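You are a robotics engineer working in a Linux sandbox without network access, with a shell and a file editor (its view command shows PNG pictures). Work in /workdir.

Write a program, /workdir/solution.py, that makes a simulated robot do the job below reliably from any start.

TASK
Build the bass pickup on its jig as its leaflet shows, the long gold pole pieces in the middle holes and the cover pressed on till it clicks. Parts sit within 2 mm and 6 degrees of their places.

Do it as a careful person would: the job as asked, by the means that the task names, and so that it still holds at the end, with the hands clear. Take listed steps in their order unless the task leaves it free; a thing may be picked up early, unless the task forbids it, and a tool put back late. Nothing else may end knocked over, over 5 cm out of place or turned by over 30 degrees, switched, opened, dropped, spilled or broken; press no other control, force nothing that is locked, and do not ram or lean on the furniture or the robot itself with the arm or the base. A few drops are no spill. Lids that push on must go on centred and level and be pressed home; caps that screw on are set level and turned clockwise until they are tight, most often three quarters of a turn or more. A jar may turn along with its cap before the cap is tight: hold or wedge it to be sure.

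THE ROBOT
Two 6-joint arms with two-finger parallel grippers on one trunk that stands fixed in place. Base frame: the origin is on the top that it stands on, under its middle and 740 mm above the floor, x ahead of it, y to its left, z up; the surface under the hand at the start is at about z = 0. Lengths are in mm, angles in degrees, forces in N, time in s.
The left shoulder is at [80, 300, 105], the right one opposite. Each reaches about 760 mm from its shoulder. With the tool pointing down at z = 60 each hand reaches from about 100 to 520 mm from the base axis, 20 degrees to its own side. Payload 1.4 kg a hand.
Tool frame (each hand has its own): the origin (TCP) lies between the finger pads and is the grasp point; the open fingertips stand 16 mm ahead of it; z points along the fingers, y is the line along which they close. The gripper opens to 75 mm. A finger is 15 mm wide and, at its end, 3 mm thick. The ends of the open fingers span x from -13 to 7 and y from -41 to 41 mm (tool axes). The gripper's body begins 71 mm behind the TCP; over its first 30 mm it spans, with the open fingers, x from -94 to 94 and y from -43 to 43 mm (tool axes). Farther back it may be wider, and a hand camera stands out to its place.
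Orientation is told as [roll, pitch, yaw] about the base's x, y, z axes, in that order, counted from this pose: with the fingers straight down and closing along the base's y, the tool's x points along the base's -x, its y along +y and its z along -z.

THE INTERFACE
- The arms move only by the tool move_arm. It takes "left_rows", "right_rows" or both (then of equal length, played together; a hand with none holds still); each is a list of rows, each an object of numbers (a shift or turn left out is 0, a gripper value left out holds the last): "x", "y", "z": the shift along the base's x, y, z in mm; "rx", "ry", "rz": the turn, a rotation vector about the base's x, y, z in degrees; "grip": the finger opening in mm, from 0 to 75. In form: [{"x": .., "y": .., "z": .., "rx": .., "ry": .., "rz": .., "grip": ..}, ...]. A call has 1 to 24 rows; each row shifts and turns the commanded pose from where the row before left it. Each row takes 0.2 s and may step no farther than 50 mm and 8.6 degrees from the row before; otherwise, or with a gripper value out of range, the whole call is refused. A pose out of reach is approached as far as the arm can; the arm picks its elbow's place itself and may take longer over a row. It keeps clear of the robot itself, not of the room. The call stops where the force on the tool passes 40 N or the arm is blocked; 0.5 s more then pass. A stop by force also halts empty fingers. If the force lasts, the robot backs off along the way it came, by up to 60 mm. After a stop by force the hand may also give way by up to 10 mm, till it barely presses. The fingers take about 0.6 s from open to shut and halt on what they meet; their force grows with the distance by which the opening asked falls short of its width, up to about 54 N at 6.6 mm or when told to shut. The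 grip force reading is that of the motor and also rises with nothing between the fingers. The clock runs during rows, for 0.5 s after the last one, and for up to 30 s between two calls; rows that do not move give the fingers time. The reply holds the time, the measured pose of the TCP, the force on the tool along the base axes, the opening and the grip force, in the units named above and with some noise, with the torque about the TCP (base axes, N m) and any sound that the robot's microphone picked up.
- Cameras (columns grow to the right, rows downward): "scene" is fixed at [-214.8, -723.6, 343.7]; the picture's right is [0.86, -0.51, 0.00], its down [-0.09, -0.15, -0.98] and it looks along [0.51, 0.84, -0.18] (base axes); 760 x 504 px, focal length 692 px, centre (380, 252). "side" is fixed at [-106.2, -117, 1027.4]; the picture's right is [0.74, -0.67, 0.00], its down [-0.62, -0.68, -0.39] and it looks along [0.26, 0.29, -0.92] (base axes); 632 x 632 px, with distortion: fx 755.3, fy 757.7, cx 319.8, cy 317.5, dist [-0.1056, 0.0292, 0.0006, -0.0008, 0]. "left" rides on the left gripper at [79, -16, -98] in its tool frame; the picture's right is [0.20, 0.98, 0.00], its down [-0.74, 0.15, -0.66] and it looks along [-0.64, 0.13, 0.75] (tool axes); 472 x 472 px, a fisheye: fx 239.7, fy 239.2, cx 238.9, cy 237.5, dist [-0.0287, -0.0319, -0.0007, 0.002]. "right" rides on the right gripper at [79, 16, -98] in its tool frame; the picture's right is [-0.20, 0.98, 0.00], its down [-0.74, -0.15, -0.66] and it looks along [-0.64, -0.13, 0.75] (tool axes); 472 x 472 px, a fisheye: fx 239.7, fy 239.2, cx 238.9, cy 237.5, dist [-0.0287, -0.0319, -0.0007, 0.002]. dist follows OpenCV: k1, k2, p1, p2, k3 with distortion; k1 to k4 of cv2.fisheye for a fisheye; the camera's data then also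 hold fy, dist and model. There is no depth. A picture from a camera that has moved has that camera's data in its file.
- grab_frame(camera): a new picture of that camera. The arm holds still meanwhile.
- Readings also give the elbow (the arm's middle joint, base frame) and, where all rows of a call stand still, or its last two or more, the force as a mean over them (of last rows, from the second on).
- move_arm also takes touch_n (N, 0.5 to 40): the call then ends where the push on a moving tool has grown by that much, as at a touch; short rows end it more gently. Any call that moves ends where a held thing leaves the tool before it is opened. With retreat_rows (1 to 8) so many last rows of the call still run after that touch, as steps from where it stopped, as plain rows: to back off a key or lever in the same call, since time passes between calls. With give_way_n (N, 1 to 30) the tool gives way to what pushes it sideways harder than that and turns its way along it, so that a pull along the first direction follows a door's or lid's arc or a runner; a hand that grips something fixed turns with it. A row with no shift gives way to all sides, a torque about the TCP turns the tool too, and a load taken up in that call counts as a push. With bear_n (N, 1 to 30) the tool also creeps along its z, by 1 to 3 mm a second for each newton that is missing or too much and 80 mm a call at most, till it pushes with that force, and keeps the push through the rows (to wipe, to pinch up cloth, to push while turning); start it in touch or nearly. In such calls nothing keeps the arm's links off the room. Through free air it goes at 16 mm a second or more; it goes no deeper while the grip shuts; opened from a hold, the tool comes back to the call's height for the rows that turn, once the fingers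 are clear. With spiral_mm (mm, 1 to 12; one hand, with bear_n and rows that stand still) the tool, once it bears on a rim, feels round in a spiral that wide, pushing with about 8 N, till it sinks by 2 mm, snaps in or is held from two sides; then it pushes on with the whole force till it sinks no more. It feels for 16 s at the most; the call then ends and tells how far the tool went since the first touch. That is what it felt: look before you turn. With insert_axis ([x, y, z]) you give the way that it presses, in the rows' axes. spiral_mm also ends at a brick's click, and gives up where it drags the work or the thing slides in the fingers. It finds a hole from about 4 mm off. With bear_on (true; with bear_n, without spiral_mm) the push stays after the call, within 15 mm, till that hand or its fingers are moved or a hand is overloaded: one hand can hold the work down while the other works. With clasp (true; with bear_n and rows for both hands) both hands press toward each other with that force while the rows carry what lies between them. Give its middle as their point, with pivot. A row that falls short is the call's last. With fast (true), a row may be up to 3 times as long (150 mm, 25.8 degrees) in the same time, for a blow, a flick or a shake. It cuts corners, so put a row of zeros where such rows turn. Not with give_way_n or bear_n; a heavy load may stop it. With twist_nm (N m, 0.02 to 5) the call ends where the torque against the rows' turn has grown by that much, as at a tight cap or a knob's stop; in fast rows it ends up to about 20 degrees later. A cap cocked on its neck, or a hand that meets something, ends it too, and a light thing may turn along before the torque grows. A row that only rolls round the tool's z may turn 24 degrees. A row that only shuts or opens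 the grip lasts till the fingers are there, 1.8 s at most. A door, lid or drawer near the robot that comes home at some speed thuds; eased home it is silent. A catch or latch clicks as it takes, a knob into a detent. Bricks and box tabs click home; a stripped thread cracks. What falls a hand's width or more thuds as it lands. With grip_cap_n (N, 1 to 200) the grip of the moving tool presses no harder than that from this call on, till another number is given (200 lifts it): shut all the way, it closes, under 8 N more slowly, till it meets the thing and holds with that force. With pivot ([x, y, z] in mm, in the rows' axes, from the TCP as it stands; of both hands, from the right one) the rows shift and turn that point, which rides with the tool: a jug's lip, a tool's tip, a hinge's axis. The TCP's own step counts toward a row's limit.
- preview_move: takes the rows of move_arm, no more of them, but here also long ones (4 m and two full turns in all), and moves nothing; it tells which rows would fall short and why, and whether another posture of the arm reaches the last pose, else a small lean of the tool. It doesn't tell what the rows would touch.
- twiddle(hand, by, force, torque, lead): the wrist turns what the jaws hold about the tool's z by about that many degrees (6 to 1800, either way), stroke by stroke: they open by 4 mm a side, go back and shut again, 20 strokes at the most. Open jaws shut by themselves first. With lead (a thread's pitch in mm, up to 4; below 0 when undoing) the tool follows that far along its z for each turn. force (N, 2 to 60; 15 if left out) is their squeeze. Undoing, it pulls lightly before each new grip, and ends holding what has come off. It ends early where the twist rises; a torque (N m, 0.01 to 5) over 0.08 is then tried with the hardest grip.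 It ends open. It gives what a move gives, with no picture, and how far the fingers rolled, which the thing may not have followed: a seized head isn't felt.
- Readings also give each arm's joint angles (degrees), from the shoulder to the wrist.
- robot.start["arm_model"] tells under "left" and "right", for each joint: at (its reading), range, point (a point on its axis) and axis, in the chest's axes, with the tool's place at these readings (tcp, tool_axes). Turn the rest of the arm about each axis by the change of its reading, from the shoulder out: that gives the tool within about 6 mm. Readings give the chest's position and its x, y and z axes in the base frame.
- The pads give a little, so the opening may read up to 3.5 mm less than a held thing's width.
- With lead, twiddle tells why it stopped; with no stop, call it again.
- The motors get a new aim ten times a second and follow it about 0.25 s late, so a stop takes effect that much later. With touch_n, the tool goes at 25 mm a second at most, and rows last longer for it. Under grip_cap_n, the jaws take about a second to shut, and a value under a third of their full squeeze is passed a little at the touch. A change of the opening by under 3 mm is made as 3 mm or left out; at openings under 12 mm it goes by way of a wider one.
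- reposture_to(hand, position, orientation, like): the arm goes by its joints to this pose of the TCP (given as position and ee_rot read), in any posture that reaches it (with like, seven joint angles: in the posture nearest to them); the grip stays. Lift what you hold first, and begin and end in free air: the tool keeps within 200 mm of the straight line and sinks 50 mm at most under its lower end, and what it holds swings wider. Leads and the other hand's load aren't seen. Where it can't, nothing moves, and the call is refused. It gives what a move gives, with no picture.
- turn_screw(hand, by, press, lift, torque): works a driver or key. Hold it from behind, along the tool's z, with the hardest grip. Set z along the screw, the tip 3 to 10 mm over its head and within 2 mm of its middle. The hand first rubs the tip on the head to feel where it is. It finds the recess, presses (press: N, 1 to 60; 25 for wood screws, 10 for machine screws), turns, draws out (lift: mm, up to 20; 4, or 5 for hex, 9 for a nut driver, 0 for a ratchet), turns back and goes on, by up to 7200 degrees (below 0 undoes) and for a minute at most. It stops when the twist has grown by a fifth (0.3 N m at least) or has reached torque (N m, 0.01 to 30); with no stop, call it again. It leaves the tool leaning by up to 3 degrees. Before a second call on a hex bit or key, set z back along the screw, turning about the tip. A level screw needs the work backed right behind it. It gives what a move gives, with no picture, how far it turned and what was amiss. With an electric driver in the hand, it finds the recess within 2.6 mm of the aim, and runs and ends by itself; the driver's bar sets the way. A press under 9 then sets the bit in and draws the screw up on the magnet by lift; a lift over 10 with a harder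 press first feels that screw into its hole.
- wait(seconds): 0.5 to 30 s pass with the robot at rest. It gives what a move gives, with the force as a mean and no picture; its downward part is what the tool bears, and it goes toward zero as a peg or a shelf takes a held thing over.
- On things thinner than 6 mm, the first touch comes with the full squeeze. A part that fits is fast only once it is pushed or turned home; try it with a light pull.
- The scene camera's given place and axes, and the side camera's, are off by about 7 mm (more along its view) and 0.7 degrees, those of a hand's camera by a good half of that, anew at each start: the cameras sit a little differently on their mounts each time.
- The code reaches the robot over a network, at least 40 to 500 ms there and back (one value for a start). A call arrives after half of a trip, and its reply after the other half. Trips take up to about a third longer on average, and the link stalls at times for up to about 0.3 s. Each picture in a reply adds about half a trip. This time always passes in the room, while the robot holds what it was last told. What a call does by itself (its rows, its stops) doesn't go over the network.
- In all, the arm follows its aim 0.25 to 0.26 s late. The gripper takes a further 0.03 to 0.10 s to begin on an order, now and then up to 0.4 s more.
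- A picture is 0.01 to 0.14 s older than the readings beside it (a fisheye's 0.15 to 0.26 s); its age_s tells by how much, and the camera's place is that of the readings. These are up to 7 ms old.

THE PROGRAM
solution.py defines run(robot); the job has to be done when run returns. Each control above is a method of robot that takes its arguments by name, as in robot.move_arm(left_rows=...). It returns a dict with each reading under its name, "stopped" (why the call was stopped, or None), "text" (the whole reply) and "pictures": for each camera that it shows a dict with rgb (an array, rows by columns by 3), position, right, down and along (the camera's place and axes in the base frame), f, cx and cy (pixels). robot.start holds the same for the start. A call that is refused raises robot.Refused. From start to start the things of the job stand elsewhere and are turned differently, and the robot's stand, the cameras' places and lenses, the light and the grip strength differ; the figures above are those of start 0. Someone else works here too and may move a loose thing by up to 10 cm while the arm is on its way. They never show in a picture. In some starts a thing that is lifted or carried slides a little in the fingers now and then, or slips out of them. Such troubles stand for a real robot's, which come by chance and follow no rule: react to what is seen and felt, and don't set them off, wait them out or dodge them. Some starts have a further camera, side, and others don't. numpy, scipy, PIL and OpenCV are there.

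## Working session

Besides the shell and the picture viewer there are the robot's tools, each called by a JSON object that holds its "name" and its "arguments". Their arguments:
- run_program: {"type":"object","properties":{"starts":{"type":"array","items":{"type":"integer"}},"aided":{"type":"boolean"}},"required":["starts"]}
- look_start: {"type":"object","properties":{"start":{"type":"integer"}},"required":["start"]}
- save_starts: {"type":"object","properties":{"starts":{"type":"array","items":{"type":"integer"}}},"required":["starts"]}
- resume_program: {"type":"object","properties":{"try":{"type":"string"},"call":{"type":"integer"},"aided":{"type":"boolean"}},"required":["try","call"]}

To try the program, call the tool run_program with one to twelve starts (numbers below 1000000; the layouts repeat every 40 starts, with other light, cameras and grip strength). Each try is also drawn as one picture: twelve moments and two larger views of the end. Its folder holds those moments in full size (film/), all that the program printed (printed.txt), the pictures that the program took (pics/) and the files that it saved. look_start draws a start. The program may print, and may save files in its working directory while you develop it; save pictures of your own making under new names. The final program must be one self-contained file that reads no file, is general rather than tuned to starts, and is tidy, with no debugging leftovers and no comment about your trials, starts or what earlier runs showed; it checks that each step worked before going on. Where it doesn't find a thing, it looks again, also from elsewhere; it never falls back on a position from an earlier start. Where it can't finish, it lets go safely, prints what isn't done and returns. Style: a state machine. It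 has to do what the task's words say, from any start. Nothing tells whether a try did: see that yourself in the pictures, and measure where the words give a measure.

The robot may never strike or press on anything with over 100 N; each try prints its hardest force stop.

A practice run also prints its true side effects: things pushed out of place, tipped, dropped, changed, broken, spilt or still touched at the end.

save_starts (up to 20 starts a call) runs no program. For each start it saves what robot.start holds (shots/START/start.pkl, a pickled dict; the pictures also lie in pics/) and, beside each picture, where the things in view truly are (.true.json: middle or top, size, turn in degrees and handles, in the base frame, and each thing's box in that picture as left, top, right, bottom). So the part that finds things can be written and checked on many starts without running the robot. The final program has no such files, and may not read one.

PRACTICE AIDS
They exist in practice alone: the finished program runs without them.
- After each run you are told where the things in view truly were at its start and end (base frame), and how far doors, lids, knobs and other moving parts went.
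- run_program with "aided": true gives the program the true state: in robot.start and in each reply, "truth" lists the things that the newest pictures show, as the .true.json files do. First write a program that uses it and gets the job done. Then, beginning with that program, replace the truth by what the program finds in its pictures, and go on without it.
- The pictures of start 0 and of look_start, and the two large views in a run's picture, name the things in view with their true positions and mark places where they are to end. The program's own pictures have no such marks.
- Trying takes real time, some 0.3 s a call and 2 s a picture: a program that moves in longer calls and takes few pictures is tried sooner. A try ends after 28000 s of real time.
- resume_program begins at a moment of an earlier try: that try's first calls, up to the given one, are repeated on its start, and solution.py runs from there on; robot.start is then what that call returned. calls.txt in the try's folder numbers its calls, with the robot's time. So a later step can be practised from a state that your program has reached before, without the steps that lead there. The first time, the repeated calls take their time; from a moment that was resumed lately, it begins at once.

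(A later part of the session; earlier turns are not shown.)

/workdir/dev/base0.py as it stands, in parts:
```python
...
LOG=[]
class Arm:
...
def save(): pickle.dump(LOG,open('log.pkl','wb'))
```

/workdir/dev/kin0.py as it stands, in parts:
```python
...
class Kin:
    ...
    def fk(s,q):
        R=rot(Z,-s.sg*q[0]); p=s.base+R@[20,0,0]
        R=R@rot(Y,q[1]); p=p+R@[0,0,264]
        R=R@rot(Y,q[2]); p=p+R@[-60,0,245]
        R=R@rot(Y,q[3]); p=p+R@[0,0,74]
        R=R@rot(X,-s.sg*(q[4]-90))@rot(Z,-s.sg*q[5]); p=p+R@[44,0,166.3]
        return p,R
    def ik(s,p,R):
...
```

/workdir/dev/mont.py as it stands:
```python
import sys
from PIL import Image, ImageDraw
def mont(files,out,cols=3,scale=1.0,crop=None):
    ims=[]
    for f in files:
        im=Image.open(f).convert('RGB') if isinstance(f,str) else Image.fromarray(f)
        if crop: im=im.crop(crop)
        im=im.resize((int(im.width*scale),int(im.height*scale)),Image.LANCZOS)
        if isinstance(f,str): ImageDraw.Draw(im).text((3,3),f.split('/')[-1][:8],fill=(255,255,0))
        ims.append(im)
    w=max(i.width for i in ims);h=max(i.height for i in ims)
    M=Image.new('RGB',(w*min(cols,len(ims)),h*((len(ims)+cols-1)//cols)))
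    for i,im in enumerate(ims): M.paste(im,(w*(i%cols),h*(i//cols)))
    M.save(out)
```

View /workdir/pics/a.png

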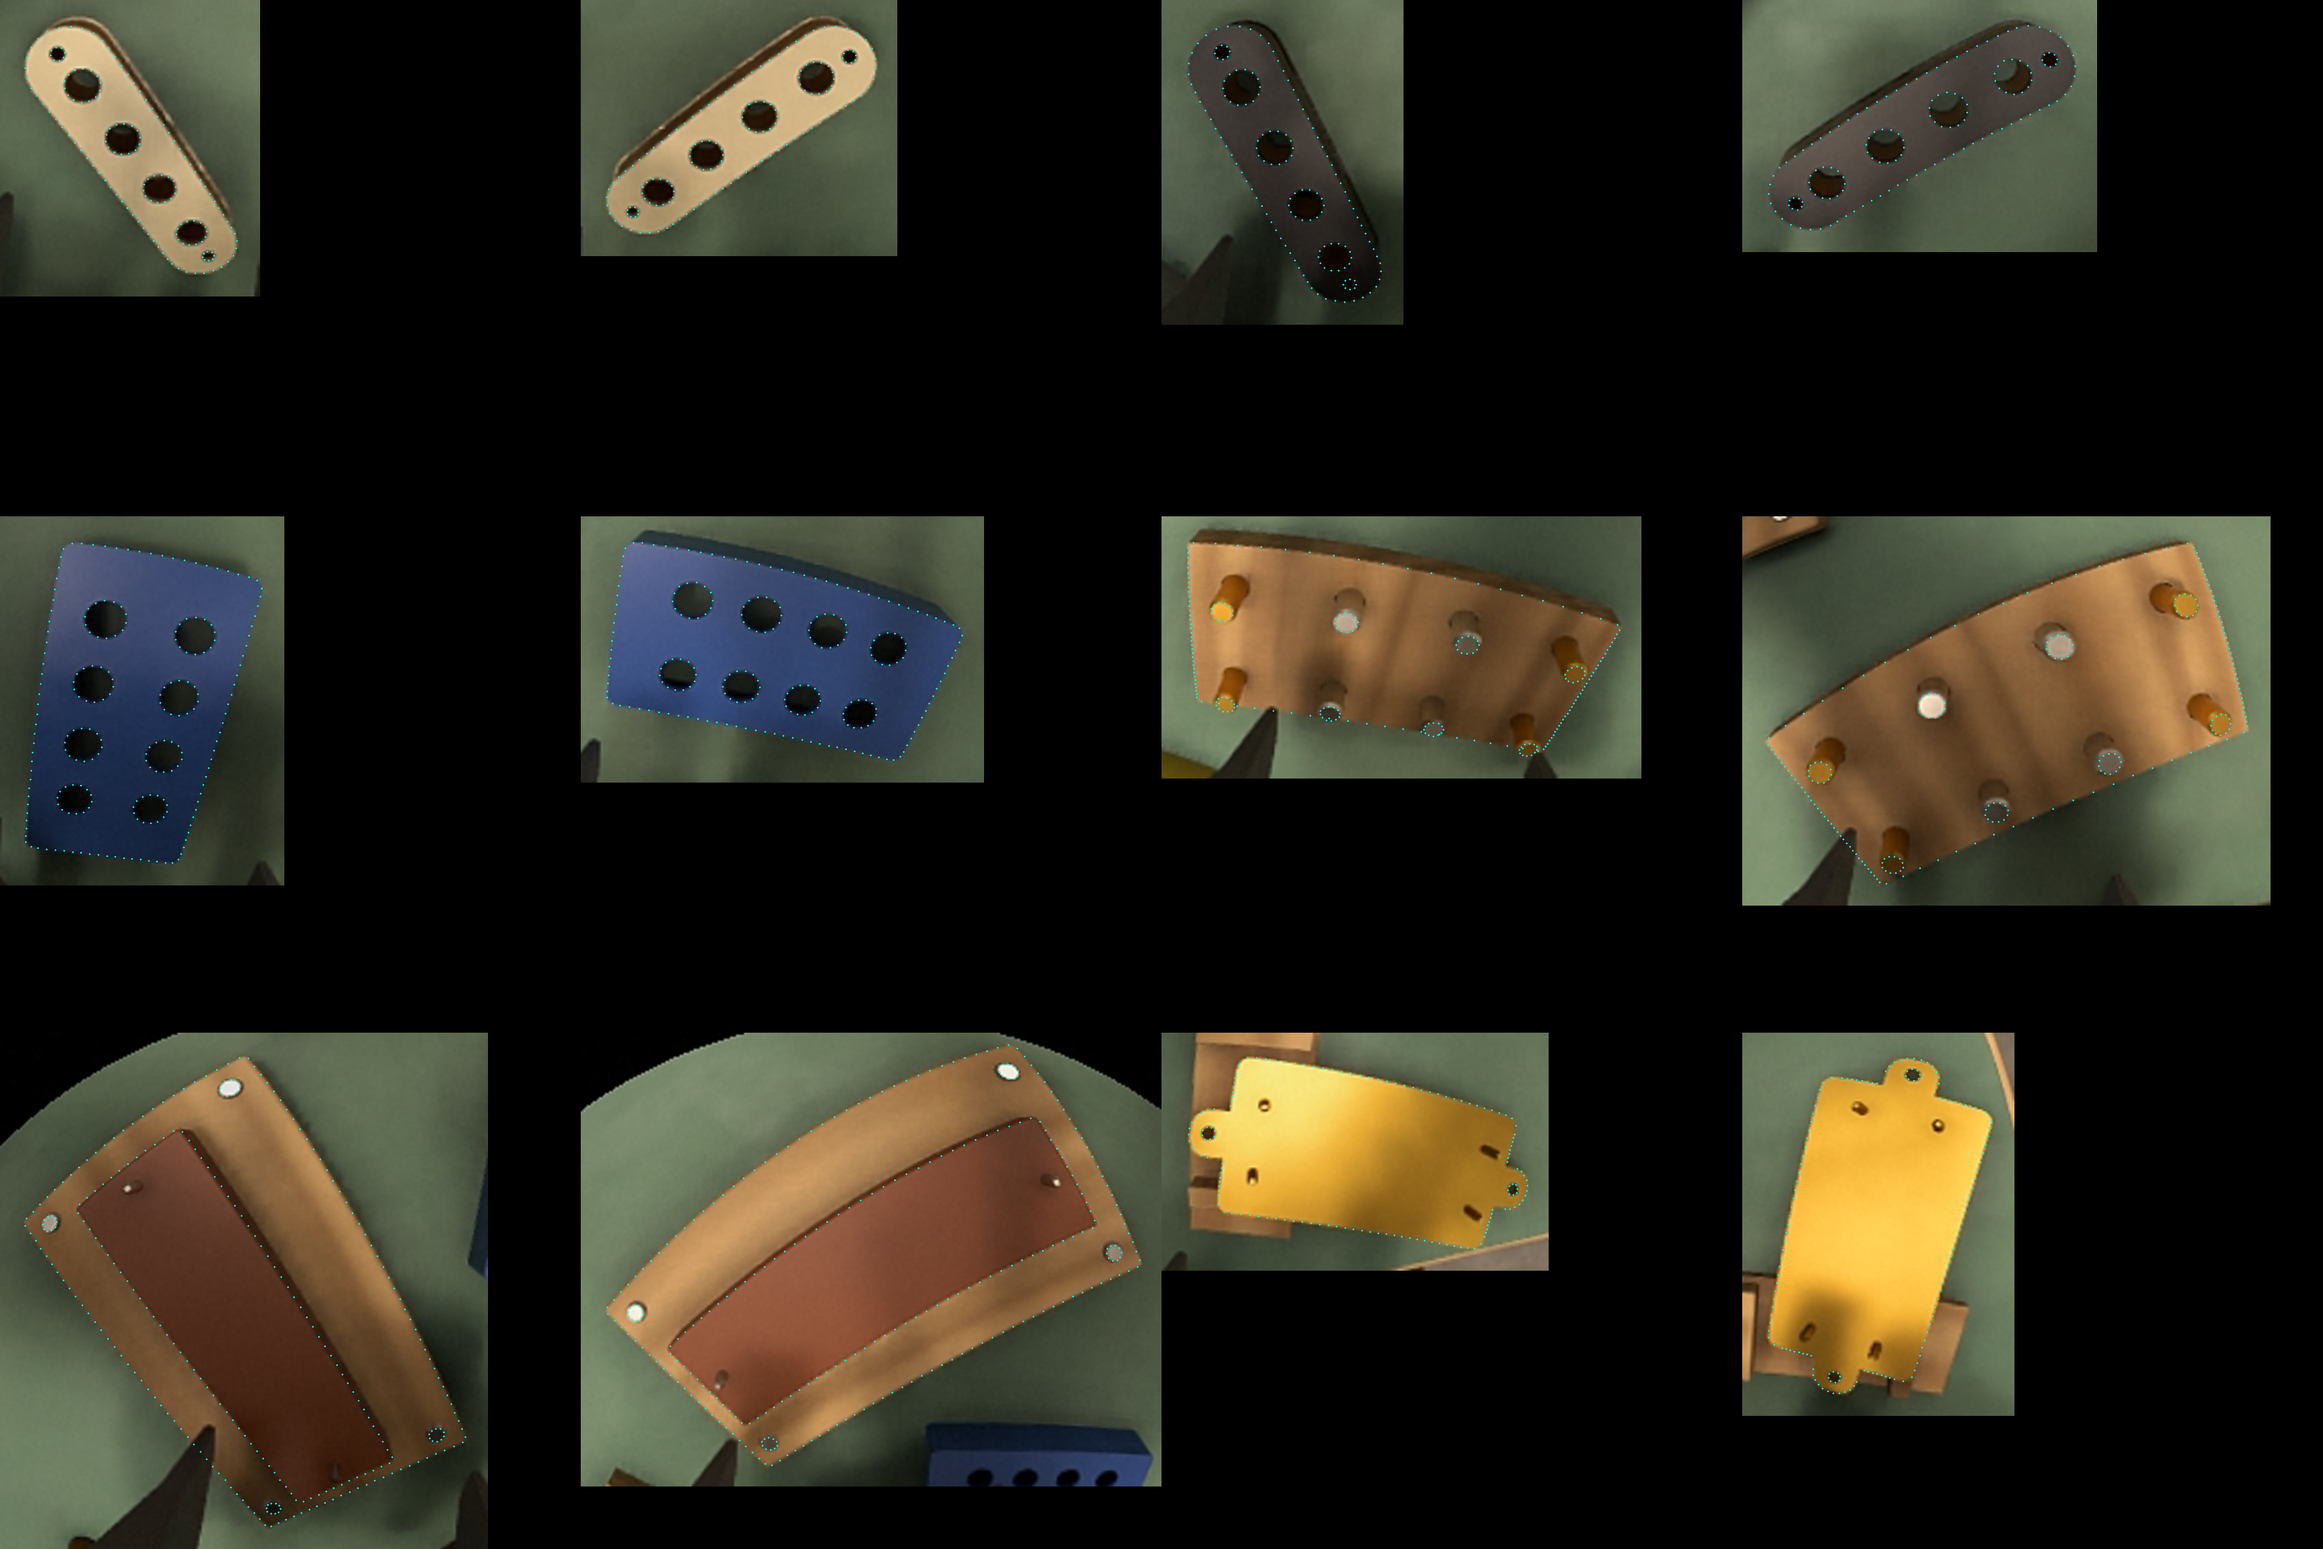

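```bash
cd /workdir; cat dev/base0.py dev/kin0.py > solution.py; cat >> solution.py <<'E'
def run(robot):
    a=Arm(robot,'left'); k=Kin('left')
    st={'q':k.ik(a.p,a.R)}
    def jgo(q,hold=3,grip=None):
        q=np.array(q,float); q0=st['q']; n=int(np.abs(q-q0).max()/4)+2; rows=[]
        for i in range(1,n+1):
            p,R=k.fk(q0+(q-q0)*i/n); d=p-a.p; w=Rot.from_matrix(R@a.R.T).as_rotvec(degrees=True); a.p,a.R=p,R
            rows.append(dict(x=d[0],y=d[1],z=d[2],rx=w[0],ry=w[1],rz=w[2]))
        rows+=[{'x':0} for i in range(hold)]
        if grip is not None: rows[0]['grip']=grip
        while rows: o=robot.move_arm(left_rows=rows[:24]); rows=rows[24:]
        st['q']=q; return o
    def view(tag,q,grip=None):
        o=jgo(q,grip=grip); d=dict(o); d['tag']=tag; d['qc']=np.array(q); d['pictures']=robot.grab_frame(camera='left')['pictures']; LOG.append(d)
    for h in (30,-15,-60): view('far',[-h,0,75,86,90,0])
    for h in (-160,-90,-20,50,120): view('near',[-h,-25,105,86,90,0])
    save()
E
```

```text
(no output)
```

{"name": "run_program", "arguments": {"starts": [0,39,6,24,2,28,13,34]}}

```text
start 0: the program ran to its end; ended at 40 s after 17 calls; force stops 0; side effects: none; picture: runs/006_start0/film.png
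truly, at the start (base frame, mm): brass baseplate middle [267.0, 250.0, 17.0], turned -100.0 degrees; black coil middle [-38.0, 326.0, 8.0], turned 81.0 degrees; cream coil middle [212.0, 416.0, 8.0], turned 102.0 degrees; short silver pole piece middle [141.0, 38.0, 16.0], turned -102.0 degrees; long gold pole piece middle [228.0, 62.0, 17.0], turned -102.0 degrees; long gold pole piece middle [111.0, 87.0, 17.0], turned -102.0 degrees; short silver pole piece middle [180.0, 29.0, 16.0], turned -102.0 degrees; short silver pole piece middle [189.0, 70.0, 16.0], turned -102.0 degrees; long gold pole piece middle [102.0, 46.0, 17.0], turned -102.0 degrees; long gold pole piece middle [219.0, 21.0, 17.0], turned -102.0 degrees; short silver pole piece middle [150.0, 79.0, 16.0], turned -102.0 degrees; blue pickup cover middle [309.0, 201.0, 9.0], turned -98.0 degrees; knurled cap nut middle [451.0, -195.0, 8.0], turned -90.0 degrees; white pickguard middle [381.0, -148.0, 16.0], turned -90.0 degrees; cream pickup ring middle [285.0, -192.0, 18.0], turned -90.0 degrees; bass pickup leaflet middle [487.0, 228.0, 133.0], turned -84.0 degrees
truly, at the end (base frame, mm): brass baseplate middle [267.0, 250.0, 17.0], turned -100.0 degrees; black coil middle [-38.0, 326.0, 8.0], turned 81.0 degrees; cream coil middle [212.0, 416.0, 8.0], turned 102.0 degrees; short silver pole piece middle [141.0, 38.0, 16.0], turned -102.0 degrees; long gold pole piece middle [228.0, 62.0, 17.0], turned -102.0 degrees; long gold pole piece middle [111.0, 87.0, 17.0], turned -102.0 degrees; short silver pole piece middle [180.0, 29.0, 16.0], turned -102.0 degrees; short silver pole piece middle [189.0, 70.0, 16.0], turned -102.0 degrees; long gold pole piece middle [102.0, 46.0, 17.0],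 turned -102.0 degrees; long gold pole piece middle [219.0, 21.0, 17.0], turned -102.0 degrees; short silver pole piece middle [150.0, 79.0, 16.0], turned -102.0 degrees; blue pickup cover middle [309.0, 201.0, 9.0], turned -98.0 degrees; knurled cap nut middle [451.0, -195.0, 8.0], turned -90.0 degrees; white pickguard middle [381.0, -148.0, 16.0], turned -90.0 degrees; cream pickup ring middle [285.0, -192.0, 18.0], turned -90.0 degrees; ribbed parts board middle [330.0, -150.0, 7.0], turned -90.0 degrees

start 39: the program ran to its end; ended at 41 s after 17 calls; force stops 0; side effects: none; picture: runs/006_start39/film.png
truly, at the start (base frame, mm): brass baseplate middle [274.0, 436.0, 7.0], turned -18.0 degrees; black coil middle [-52.0, 303.0, 8.0], turned -1.0 degrees; cream coil middle [32.0, 155.0, 8.0], turned -56.0 degrees; short silver pole piece middle [183.0, -8.0, 16.0], turned -63.0 degrees; long gold pole piece middle [235.0, 67.0, 17.0], turned -63.0 degrees; long gold pole piece middle [128.0, 11.0, 17.0], turned -63.0 degrees; short silver pole piece middle [219.0, 11.0, 16.0], turned -63.0 degrees; short silver pole piece middle [199.0, 48.0, 16.0], turned -63.0 degrees; long gold pole piece middle [148.0, -26.0, 17.0], turned -63.0 degrees; long gold pole piece middle [254.0, 29.0, 17.0], turned -63.0 degrees; short silver pole piece middle [164.0, 30.0, 16.0], turned -63.0 degrees; blue pickup cover middle [247.0, 208.0, 9.0], turned -90.0 degrees; knurled cap nut middle [451.0, -195.0, 8.0], turned -90.0 degrees; white pickguard middle [381.0, -148.0, 16.0], turned -90.0 degrees; bass pickup leaflet middle [479.0, 207.0, 133.0], turned -84.0 degrees; cream pickup ring middle [285.0, -192.0, 18.0], turned -90.0 degrees
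truly, at the end (base frame, mm): brass baseplate middle [274.0, 436.0, 7.0], turned -18.0 degrees; black coil middle [-52.0, 303.0, 8.0], turned -1.0 degrees; cream coil middle [32.0, 155.0, 8.0], turned -56.0 degrees; short silver pole piece middle [183.0, -8.0, 16.0], turned -63.0 degrees; long gold pole piece middle [235.0, 67.0, 17.0], turned -63.0 degrees; long gold pole piece middle [128.0, 11.0, 17.0], turned -63.0 degrees; short silver pole piece middle [219.0, 11.0, 16.0], turned -63.0 degrees; short silver pole piece middle [199.0, 48.0, 16.0], turned -63.0 degrees; long gold pole piece middle [148.0, -26.0, 17.0], turned -63.0 degrees; long gold pole piece middle [254.0, 29.0, 17.0], turned -63.0 degrees; short silver pole piece middle [164.0, 30.0, 16.0], turned -63.0 degrees; blue pickup cover middle [247.0, 208.0, 9.0], turned -90.0 degrees; knurled cap nut middle [451.0, -195.0, 8.0], turned -90.0 degrees; white pickguard middle [381.0, -148.0, 16.0], turned -90.0 degrees; cream pickup ring middle [285.0, -192.0, 18.0], turned -90.0 degrees; ribbed parts board middle [330.0, -150.0, 7.0], turned -90.0 degrees

start 6: the program ran to its end; ended at 44 s after 17 calls; force stops 0; side effects: none; picture: runs/006_start6/film.png
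truly, at the start (base frame, mm): brass baseplate middle [213.0, 208.0, 20.0], turned -97.0 degrees; black coil middle [365.0, 311.0, 8.0], turned 174.0 degrees; cream coil middle [385.0, 214.0, 8.0], turned -57.0 degrees; short silver pole piece middle [311.0, -54.0, 16.0], turned -83.0 degrees; long gold pole piece middle [386.0, -3.0, 17.0], turned -83.0 degrees; long gold pole piece middle [266.0, -17.0, 17.0], turned -83.0 degrees; short silver pole piece middle [351.0, -49.0, 16.0], turned -83.0 degrees; short silver pole piece middle [346.0, -8.0, 16.0], turned -83.0 degrees; long gold pole piece middle [271.0, -59.0, 17.0], turned -83.0 degrees; long gold pole piece middle [391.0, -45.0, 17.0], turned -83.0 degrees; short silver pole piece middle [306.0, -12.0, 16.0], turned -83.0 degrees; blue pickup cover middle [375.0, 93.0, 9.0], turned -95.0 degrees; cream pickup ring middle [385.0, -292.0, 18.0], turned -90.0 degrees; ribbed parts board middle [430.0, -250.0, 7.0], turned -90.0 degrees; cream pickup ring middle [385.0, -208.0, 18.0], turned -90.0 degrees; white pickguard middle [481.0, -248.0, 16.0], turned -90.0 degrees
truly, at the end (base frame, mm): brass baseplate middle [213.0, 208.0, 20.0], turned -97.0 degrees; black coil middle [365.0, 311.0, 8.0], turned 174.0 degrees; cream coil middle [385.0, 214.0, 8.0], turned -57.0 degrees; short silver pole piece middle [311.0, -54.0, 16.0], turned -83.0 degrees; long gold pole piece middle [386.0, -3.0, 17.0], turned -83.0 degrees; long gold pole piece middle [266.0, -17.0, 17.0], turned -83.0 degrees; short silver pole piece middle [351.0, -49.0, 16.0], turned -83.0 degrees; short silver pole piece middle [346.0, -8.0, 16.0], turned -83.0 degrees; long gold pole piece middle [271.0, -59.0, 17.0], turned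 -83.0 degrees; long gold pole piece middle [391.0, -45.0, 17.0], turned -83.0 degrees; short silver pole piece middle [306.0, -12.0, 16.0], turned -83.0 degrees; blue pickup cover middle [375.0, 93.0, 9.0], turned -95.0 degrees; cream pickup ring middle [385.0, -292.0, 18.0], turned -90.0 degrees; ribbed parts board middle [430.0, -250.0, 7.0], turned -90.0 degrees; cream pickup ring middle [385.0, -208.0, 18.0], turned -90.0 degrees; white pickguard middle [481.0, -248.0, 16.0], turned -90.0 degrees

start 24: the program ran to its end; ended at 39 s after 17 calls; force stops 0; side effects: none; picture: runs/006_start24/film.png
truly, at the start (base frame, mm): brass baseplate middle [158.0, 132.0, 15.0], turned 111.0 degrees; black coil middle [371.0, 332.0, 8.0], turned -129.0 degrees; cream coil middle [150.0, 206.0, 8.0], turned -154.0 degrees; short silver pole piece middle [349.0, -66.0, 16.0], turned -115.0 degrees; long gold pole piece middle [439.0, -62.0, 17.0], turned -115.0 degrees; long gold pole piece middle [331.0, -10.0, 17.0], turned -115.0 degrees; short silver pole piece middle [385.0, -83.0, 16.0], turned -115.0 degrees; short silver pole piece middle [403.0, -45.0, 16.0], turned -115.0 degrees; long gold pole piece middle [313.0, -48.0, 17.0], turned -115.0 degrees; long gold pole piece middle [421.0, -100.0, 17.0], turned -115.0 degrees; short silver pole piece middle [367.0, -28.0, 16.0], turned -115.0 degrees; blue pickup cover middle [386.0, 97.0, 9.0], turned -100.0 degrees; cream pickup ring middle [385.0, -292.0, 18.0], turned -90.0 degrees; ribbed parts board middle [430.0, -250.0, 7.0], turned -90.0 degrees; cream pickup ring middle [385.0, -208.0, 18.0], turned -90.0 degrees; white pickguard middle [481.0, -248.0, 16.0], turned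 -90.0 degrees
truly, at the end (base frame, mm): brass baseplate middle [158.0, 132.0, 15.0], turned 111.0 degrees; black coil middle [371.0, 332.0, 8.0], turned -129.0 degrees; cream coil middle [150.0, 206.0, 8.0], turned -154.0 degrees; short silver pole piece middle [349.0, -66.0, 16.0], turned -115.0 degrees; long gold pole piece middle [439.0, -62.0, 17.0], turned -115.0 degrees; long gold pole piece middle [331.0, -10.0, 17.0], turned -115.0 degrees; short silver pole piece middle [385.0, -83.0, 16.0], turned -115.0 degrees; short silver pole piece middle [403.0, -45.0, 16.0], turned -115.0 degrees; long gold pole piece middle [313.0, -48.0, 17.0], turned -115.0 degrees; long gold pole piece middle [421.0, -100.0, 17.0], turned -115.0 degrees; short silver pole piece middle [367.0, -28.0, 16.0], turned -115.0 degrees; blue pickup cover middle [386.0, 97.0, 9.0], turned -100.0 degrees; cream pickup ring middle [385.0, -292.0, 18.0], turned -90.0 degrees; ribbed parts board middle [430.0, -250.0, 7.0], turned -90.0 degrees; cream pickup ring middle [385.0, -208.0, 18.0], turned -90.0 degrees; white pickguard middle [481.0, -248.0, 16.0], turned -90.0 degrees

start 2: the program ran to its end; ended at 40 s after 17 calls; force stops 0; side effects: none; picture: runs/006_start2/film.png
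truly, at the start (base frame, mm): brass baseplate middle [55.0, 483.0, 22.0], turned -52.0 degrees; black coil middle [75.0, 494.0, 8.0], turned -101.0 degrees; cream coil middle [412.0, 596.0, 8.0], turned -124.0 degrees; short silver pole piece middle [235.0, 231.0, 16.0], turned -115.0 degrees; long gold pole piece middle [325.0, 235.0, 17.0], turned -115.0 degrees; long gold pole piece middle [216.0, 286.0, 17.0], turned -115.0 degrees; short silver pole piece middle [272.0, 214.0, 16.0], turned -115.0 degrees; short silver pole piece middle [289.0, 252.0, 16.0], turned -115.0 degrees; long gold pole piece middle [199.0, 247.0, 17.0], turned -115.0 degrees; long gold pole piece middle [308.0, 197.0, 17.0], turned -115.0 degrees; short silver pole piece middle [253.0, 269.0, 16.0], turned -115.0 degrees; blue pickup cover middle [401.0, 434.0, 9.0], turned -66.0 degrees; pole piece holder middle [262.0, 241.0, 6.0], turned -115.0 degrees; bass pickup leaflet middle [588.0, 378.0, 133.0], turned -95.0 degrees; cream pickup ring middle [385.0, 92.0, 18.0], turned -90.0 degrees; guitar body leaflet middle [643.0, -275.0, 183.0], turned -90.0 degrees
truly, at the end (base frame, mm): brass baseplate middle [55.0, 483.0, 22.0], turned -52.0 degrees; black coil middle [75.0, 494.0, 8.0], turned -101.0 degrees; cream coil middle [412.0, 596.0, 8.0], turned -124.0 degrees; short silver pole piece middle [235.0, 231.0, 16.0], turned -115.0 degrees; long gold pole piece middle [325.0, 235.0, 17.0], turned -115.0 degrees; long gold pole piece middle [216.0, 286.0, 17.0], turned -115.0 degrees; short silver pole piece middle [272.0, 214.0, 16.0], turned -115.0 degrees; short silver pole piece middle [289.0, 252.0, 16.0], turned -115.0 degrees; long gold pole piece middle [199.0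, 247.0, 17.0], turned -115.0 degrees; long gold pole piece middle [308.0, 197.0, 17.0], turned -115.0 degrees; short silver pole piece middle [253.0, 269.0, 16.0], turned -115.0 degrees; blue pickup cover middle [401.0, 434.0, 9.0], turned -66.0 degrees; guitar body leaflet middle [643.0, -275.0, 183.0], turned -90.0 degrees; guitar bridge middle [280.0, -540.0, 8.0], turned -90.0 degrees; preamp battery middle [275.0, -25.0, 9.0], turned 0.0 degrees; cream pickup ring middle [385.0, 8.0, 18.0], turned -90.0 degrees

start 28: the program ran to its end; ended at 39 s after 17 calls; force stops 0; side effects: none; picture: runs/006_start28/film.png
truly, at the start (base frame, mm): brass baseplate middle [313.0, 186.0, 18.0], turned -89.0 degrees; black coil middle [113.0, 115.0, 8.0], turned 55.0 degrees; cream coil middle [389.0, 247.0, 8.0], turned -119.0 degrees; short silver pole piece middle [207.0, -95.0, 16.0], turned -101.0 degrees; long gold pole piece middle [294.0, -69.0, 17.0], turned -101.0 degrees; long gold pole piece middle [176.0, -46.0, 17.0], turned -101.0 degrees; short silver pole piece middle [246.0, -103.0, 16.0], turned -101.0 degrees; short silver pole piece middle [254.0, -61.0, 16.0], turned -101.0 degrees; long gold pole piece middle [168.0, -87.0, 17.0], turned -101.0 degrees; long gold pole piece middle [285.0, -110.0, 17.0], turned -101.0 degrees; short silver pole piece middle [215.0, -54.0, 16.0], turned -101.0 degrees; blue pickup cover middle [404.0, 103.0, 9.0], turned -85.0 degrees; cream pickup ring middle [385.0, -292.0, 18.0], turned -90.0 degrees; ribbed parts board middle [430.0, -250.0, 7.0], turned -90.0 degrees; cream pickup ring middle [385.0, -208.0, 18.0], turned -90.0 degrees; white pickguard middle [481.0, -248.0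, 16.0], turned -90.0 degrees
truly, at the end (base frame, mm): brass baseplate middle [313.0, 186.0, 18.0], turned -89.0 degrees; black coil middle [113.0, 115.0, 8.0], turned 55.0 degrees; cream coil middle [389.0, 247.0, 8.0], turned -119.0 degrees; short silver pole piece middle [207.0, -95.0, 16.0], turned -101.0 degrees; long gold pole piece middle [294.0, -69.0, 17.0], turned -101.0 degrees; long gold pole piece middle [176.0, -46.0, 17.0], turned -101.0 degrees; short silver pole piece middle [246.0, -103.0, 16.0], turned -101.0 degrees; short silver pole piece middle [254.0, -61.0, 16.0], turned -101.0 degrees; long gold pole piece middle [168.0, -87.0, 17.0], turned -101.0 degrees; long gold pole piece middle [285.0, -110.0, 17.0], turned -101.0 degrees; short silver pole piece middle [215.0, -54.0, 16.0], turned -101.0 degrees; blue pickup cover middle [404.0, 103.0, 9.0], turned -85.0 degrees; cream pickup ring middle [385.0, -292.0, 18.0], turned -90.0 degrees; ribbed parts board middle [430.0, -250.0, 7.0], turned -90.0 degrees; cream pickup ring middle [385.0, -208.0, 18.0], turned -90.0 degrees; white pickguard middle [481.0, -248.0, 16.0], turned -90.0 degrees

start 13: the program ran to its end; ended at 38 s after 17 calls; force stops 0; side effects: none; picture: runs/006_start13/film.png
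truly, at the start (base frame, mm): brass baseplate middle [176.0, 175.0, 7.0], turned 89.0 degrees; black coil middle [330.0, 498.0, 8.0], turned -12.0 degrees; cream coil middle [113.0, 424.0, 8.0], turned -3.0 degrees; short silver pole piece middle [322.0, 117.0, 16.0], turned -76.0 degrees; long gold pole piece middle [390.0, 176.0, 17.0], turned -76.0 degrees; long gold pole piece middle [274.0, 148.0, 17.0], turned -76.0 degrees; short silver pole piece middle [361.0, 126.0, 16.0], turned -76.0 degrees; short silver pole piece middle [351.0, 167.0, 16.0], turned -76.0 degrees; long gold pole piece middle [284.0, 107.0, 17.0], turned -76.0 degrees; long gold pole piece middle [400.0, 136.0, 17.0], turned -76.0 degrees; short silver pole piece middle [313.0, 158.0, 16.0], turned -76.0 degrees; blue pickup cover middle [395.0, 303.0, 9.0], turned -76.0 degrees; bass pickup leaflet middle [584.0, 293.0, 133.0], turned -93.0 degrees; pole piece holder middle [337.0, 142.0, 6.0], turned -76.0 degrees; cream pickup ring middle [385.0, -92.0, 18.0], turned -90.0 degrees; preamp battery middle [275.0, -125.0, 9.0], turned 0.0 degrees
truly, at the end (base frame, mm): brass baseplate middle [176.0, 175.0, 7.0], turned 89.0 degrees; black coil middle [330.0, 498.0, 8.0], turned -12.0 degrees; cream coil middle [113.0, 424.0, 8.0], turned -3.0 degrees; short silver pole piece middle [322.0, 117.0, 16.0], turned -76.0 degrees; long gold pole piece middle [390.0, 176.0, 17.0], turned -76.0 degrees; long gold pole piece middle [274.0, 148.0, 17.0], turned -76.0 degrees; short silver pole piece middle [361.0, 126.0, 16.0], turned -76.0 degrees; short silver pole piece middle [351.0, 167.0, 16.0], turned -76.0 degrees; long gold pole piece middle [284.0, 107.0, 17.0], turned -76.0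 degrees; long gold pole piece middle [400.0, 136.0, 17.0], turned -76.0 degrees; short silver pole piece middle [313.0, 158.0, 16.0], turned -76.0 degrees; blue pickup cover middle [395.0, 303.0, 9.0], turned -76.0 degrees; cream pickup ring middle [385.0, -92.0, 18.0], turned -90.0 degrees; preamp battery middle [275.0, -125.0, 9.0], turned 0.0 degrees; guitar body leaflet middle [643.0, -375.0, 183.0], turned -90.0 degrees; ribbed parts board middle [430.0, -50.0, 7.0], turned -90.0 degrees

start 34: the program ran to its end; ended at 25 s after 17 calls; force stops 1, the hardest at 40 N; side effects: none; picture: runs/006_start34/film.png
truly, at the start (base frame, mm): brass baseplate middle [87.0, 124.0, 23.0], turned 154.0 degrees; black coil middle [353.0, 241.0, 8.0], turned 33.0 degrees; cream coil middle [94.0, 146.0, 8.0], turned -120.0 degrees; short silver pole piece middle [200.0, -90.0, 16.0], turned -78.0 degrees; long gold pole piece middle [269.0, -32.0, 17.0], turned -78.0 degrees; long gold pole piece middle [152.0, -58.0, 17.0], turned -78.0 degrees; short silver pole piece middle [239.0, -82.0, 16.0], turned -78.0 degrees; short silver pole piece middle [230.0, -41.0, 16.0], turned -78.0 degrees; long gold pole piece middle [161.0, -99.0, 17.0], turned -78.0 degrees; long gold pole piece middle [278.0, -73.0, 17.0], turned -78.0 degrees; short silver pole piece middle [191.0, -49.0, 16.0], turned -78.0 degrees; blue pickup cover middle [401.0, 68.0, 9.0], turned -86.0 degrees; cream pickup ring middle [385.0, -292.0, 18.0], turned -90.0 degrees; ribbed parts board middle [430.0, -250.0, 7.0], turned -90.0 degrees; cream pickup ring middle [385.0, -208.0, 18.0], turned -90.0 degrees; white pickguard middle [481.0, -248.0, 16.0], turned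 -90.0 degrees
truly, at the end (base frame, mm): brass baseplate middle [87.0, 124.0, 23.0], turned 154.0 degrees; black coil middle [353.0, 241.0, 8.0], turned 33.0 degrees; cream coil middle [94.0, 146.0, 8.0], turned -120.0 degrees; short silver pole piece middle [200.0, -90.0, 16.0], turned -78.0 degrees; long gold pole piece middle [269.0, -32.0, 17.0], turned -78.0 degrees; long gold pole piece middle [152.0, -58.0, 17.0], turned -78.0 degrees; short silver pole piece middle [239.0, -82.0, 16.0], turned -78.0 degrees; short silver pole piece middle [230.0, -41.0, 16.0], turned -78.0 degrees; long gold pole piece middle [161.0, -99.0, 17.0], turned -78.0 degrees; long gold pole piece middle [278.0, -73.0, 17.0], turned -78.0 degrees; short silver pole piece middle [191.0, -49.0, 16.0], turned -78.0 degrees; blue pickup cover middle [401.0, 68.0, 9.0], turned -86.0 degrees; cream pickup ring middle [385.0, -292.0, 18.0], turned -90.0 degrees; ribbed parts board middle [430.0, -250.0, 7.0], turned -90.0 degrees; cream pickup ring middle [385.0, -208.0, 18.0], turned -90.0 degrees; white pickguard middle [481.0, -248.0, 16.0], turned -90.0 degrees
```

```bash
cd /workdir; ls runs; python3 -c "
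import sys,glob; sys.path.insert(0,'dev')
from mont import *
f=sorted(glob.glob('runs/*_start39/pics/*left.png'))[1:]+sorted(glob.glob('runs/*_start24/pics/*left.png'))[1:5]
mont(f,'pics/a.png',4,.9)
"
```

```text
003_start1
004_start1
005_start1
006_start0
006_start13
006_start2
006_start24
006_start28
006_start34
006_start39
006_start6
```

View /workdir/pics/a.png

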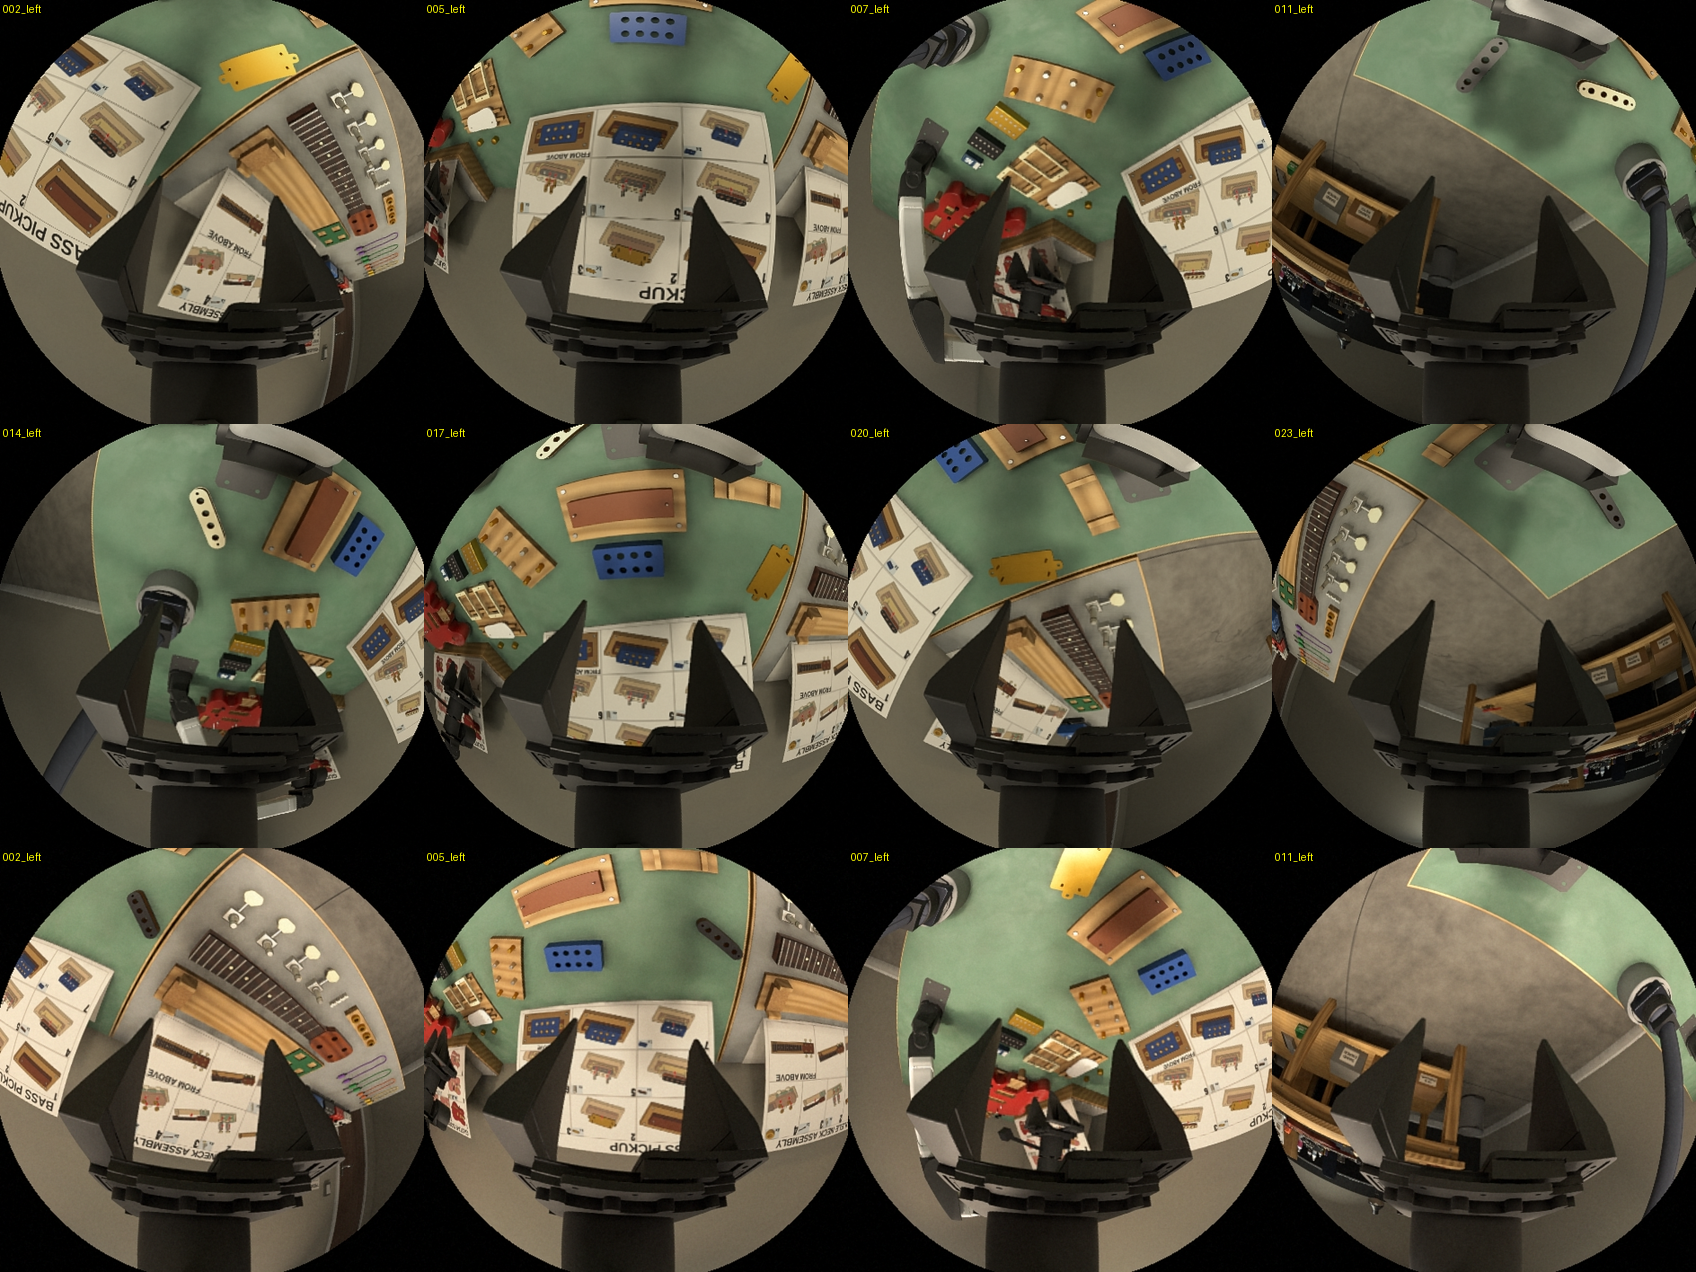

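```bash
cd /workdir; cat > dev/t8.py <<'E'
import pickle,numpy as np
np.set_printoptions(precision=1,suppress=True,linewidth=190,floatmode='fixed',sign=' ')
for s in (34,24,0,39):
  for o in pickle.load(open(f'runs/006_start{s}/log.pkl','rb'))[:8 if s==34 else 5]:
    print(s,o['time_s'],o['stopped'],o['qc'],o['qc']-np.delete(o['left_joint angles'],2),o['left_position'],o['left_force'],o['left_torque'])
    if o['stopped']: print(o['text'][:300])
E
python3 dev/t8.py; cat runs/006_start34/calls.txt | tr '\n' ';'
```

```text
34 3.0 None [-30   0  75  86  90   0] [-0.8 -1.2 -1.0  1.3 -0.1 -1.0] [308.3, 438.4, 240.0] [0.8, -2.0, -4.3] [0.08, -0.12, 0.05]
34 7.2 None [ 15   0  75  86  90   0] [ 0.1 -1.0 -0.4  1.0  0.8  0.5] [333.4, 225.1, 243.2] [1.4, 0.8, -1.5] [-0.09, -0.08, -0.12]
34 11.3 None [ 60   0  75  86  90   0] [ 0.2  0.7 -1.2  0.9  1.0  0.3] [197.5, 58.9, 247.1] [-0.8, 4.9, -7.2] [-0.14, -0.01, -0.12]
34 17.4 None [160 -25 105  86  90   0] [ 48.5  -2.6   8.0   4.6 -19.2  -2.5] [38.4, 100.4, 242.6] [-1.4, -4.5, 5.2] [-0.03, -0.06, 0.12]
34 21.4 None [ 90 -25 105  86  90   0] [  5.0 -31.2  32.0  -0.6 -25.9 -29.3] [138.9, 8.0, 236.6] [-0.4, 6.3, -7.0] [-0.07, 0.07, -0.11]
34 22.6 None [ 20 -25 105  86  90   0] [-63.2 -31.4  32.1  -0.7 -26.6 -31.1] [149.4, 9.6, 236.8] [-0.8, 5.0, -3.9] [-0.06, 0.09, -0.09]
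34 23.7 None [-50 -25 105  86  90   0] [-132.7  -31.4   32.1   -0.7  -26.7  -32.3] [151.3, 9.9, 236.7] [-1.3, -1.1, 2.6] [-0.02, 0.04, -0.11]
34 24.7 None [-120  -25  105   86   90    0] [-202.7  -31.4   32.1   -0.6  -26.8  -33.3] [151.1, 9.5, 236.5] [-0.6, -2.9, 4.4] [-0.07, 0.08, -0.07]
24 3.0 None [-30   0  75  86  90   0] [-0.3 -0.8 -0.1  1.0  0.4 -0.8] [307.4, 438.9, 245.6] [3.9, 1.1, 1.1] [0.01, -0.15, 0.09]
24 7.0 None [ 15   0  75  86  90   0] [ 0.5 -0.5 -0.4  0.9  1.1 -0.8] [332.3, 226.1, 245.3] [2.4, 0.4, 0.1] [-0.12, -0.05, 0.04]
24 10.9 None [ 60   0  75  86  90   0] [ 0.4 -0.4  0.1  0.7  0.9 -0.7] [200.3, 55.3, 248.0] [2.8, -1.4, 2.3] [-0.09, 0.04, 0.05]
24 18.3 None [160 -25 105  86  90   0] [ 0.7 -0.8  0.8  0.9  0.0 -0.8] [-91.3, 243.3, 204.0] [-2.3, -3.1, 3.9] [-0.04, 0.15, 0.09]
24 23.5 None [ 90 -25 105  86  90   0] [-0.5 -0.3  0.0  0.4  0.7 -0.3] [56.1, 143.1, 201.3] [-2.8, 0.1, -0.8] [-0.07, 0.05, 0.03]
0 3.0 None [-30   0  75  86  90   0] [-0.1 -1.6 -0.8  1.1  0.5 -0.3] [307.5, 440.1, 238.4] [1.2, -1.3, -3.3] [0.02, -0.12, 0.03]
0 7.1 None [ 15   0  75  86  90   0] [ 0.6 -1.2 -0.5  0.6  0.8 -0.8] [332.7, 227.0, 241.5] [0.2, 1.0, -3.2] [-0.15, -0.09, 0.05]
0 11.2 None [ 60   0  75  86  90   0] [ 0.5 -1.6  1.0  0.4  0.7 -0.5] [202.9, 52.9, 246.5] [4.0, -4.2, 4.5] [-0.1, 0.06, 0.0]
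0 18.8 None [160 -25 105  86  90   0] [ 0.7 -0.7  0.9  0.7  0.5  0.9] [-91.2, 243.7, 204.8] [-2.1, -3.4, 4.7] [-0.04, 0.09, -0.14]
0 24.1 None [ 90 -25 105  86  90   0] [-0.8  0.1  0.0  0.0  0.5 -0.6] [55.8, 145.7, 202.3] [-1.4, 1.6, -0.5] [-0.03, 0.06, 0.01]
39 3.2 None [-30   0  75  86  90   0] [-0.5 -1.6 -0.1  0.7  0.9 -0.2] [308.7, 437.6, 241.8] [-0.6, -0.6, -4.5] [0.01, -0.14, -0.01]
39 7.4 None [ 15   0  75  86  90   0] [ 0.4 -0.8  0.1  0.7  0.8 -0.7] [333.0, 226.2, 246.5] [5.8, -0.4, 5.6] [-0.06, -0.04, 0.01]
39 11.6 None [ 60   0  75  86  90   0] [ 0.5 -1.1  0.8  0.6  0.7 -0.6] [202.5, 53.2, 247.7] [3.0, -4.8, 2.8] [-0.14, 0.03, 0.08]
39 19.4 None [160 -25 105  86  90   0] [ 0.6 -0.6  0.7  1.2  0.3  0.7] [-92.0, 243.1, 204.1] [-3.3, -3.1, 3.3] [-0.06, 0.1, -0.06]
39 24.8 None [ 90 -25 105  86  90   0] [-0.4  0.8 -0.3  0.4  0.5 -0.8] [57.0, 145.6, 202.4] [-2.8, 1.5, -1.9] [-0.06, 0.09, 0.05]
1 3.0 s move_arm;2 3.4 s grab_frame;3 7.2 s move_arm;4 7.4 s grab_frame;5 11.3 s move_arm;6 11.4 s grab_frame;7 15.5 s move_arm;8 17.4 s move_arm;9 17.5 s grab_frame;10 21.4 s move_arm;11 21.5 s grab_frame;12 22.6 s move_arm;13 22.8 s grab_frame;14 23.7 s move_arm;15 23.8 s grab_frame;16 24.7 s move_arm;17 24.8 s grab_frame;
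```

```bash
cd /workdir; python3 -c "
import sys,glob; sys.path.insert(0,'dev')
from mont import *
import numpy as np
f=sorted(glob.glob('runs/006_start34/film/*')); print(f)
ims=[np.array(Image.open(x).convert('RGB').resize((560,420))) for x in [f[7],f[8]]]+[np.array(Image.open(x).convert('RGB').resize((500,420))) for x in ['shots/34/pics/000_side.png','shots/34/pics/000_scene.png','runs/006_start34/pics/007_left.png',sorted(glob.glob('runs/006_start34/pics/*left.png'))[4]]]
mont(ims,'pics/a.png',3)
"
```

```text
['runs/006_start34/film/00_0s.png', 'runs/006_start34/film/01_0s.png', 'runs/006_start34/film/02_7s.png', 'runs/006_start34/film/03_7s.png', 'runs/006_start34/film/04_7s.png', 'runs/006_start34/film/05_16s.png', 'runs/006_start34/film/06_16s.png', 'runs/006_start34/film/07_21s.png', 'runs/006_start34/film/08_21s.png', 'runs/006_start34/film/09_21s.png', 'runs/006_start34/film/10_25s.png', 'runs/006_start34/film/11_25s.png']
```

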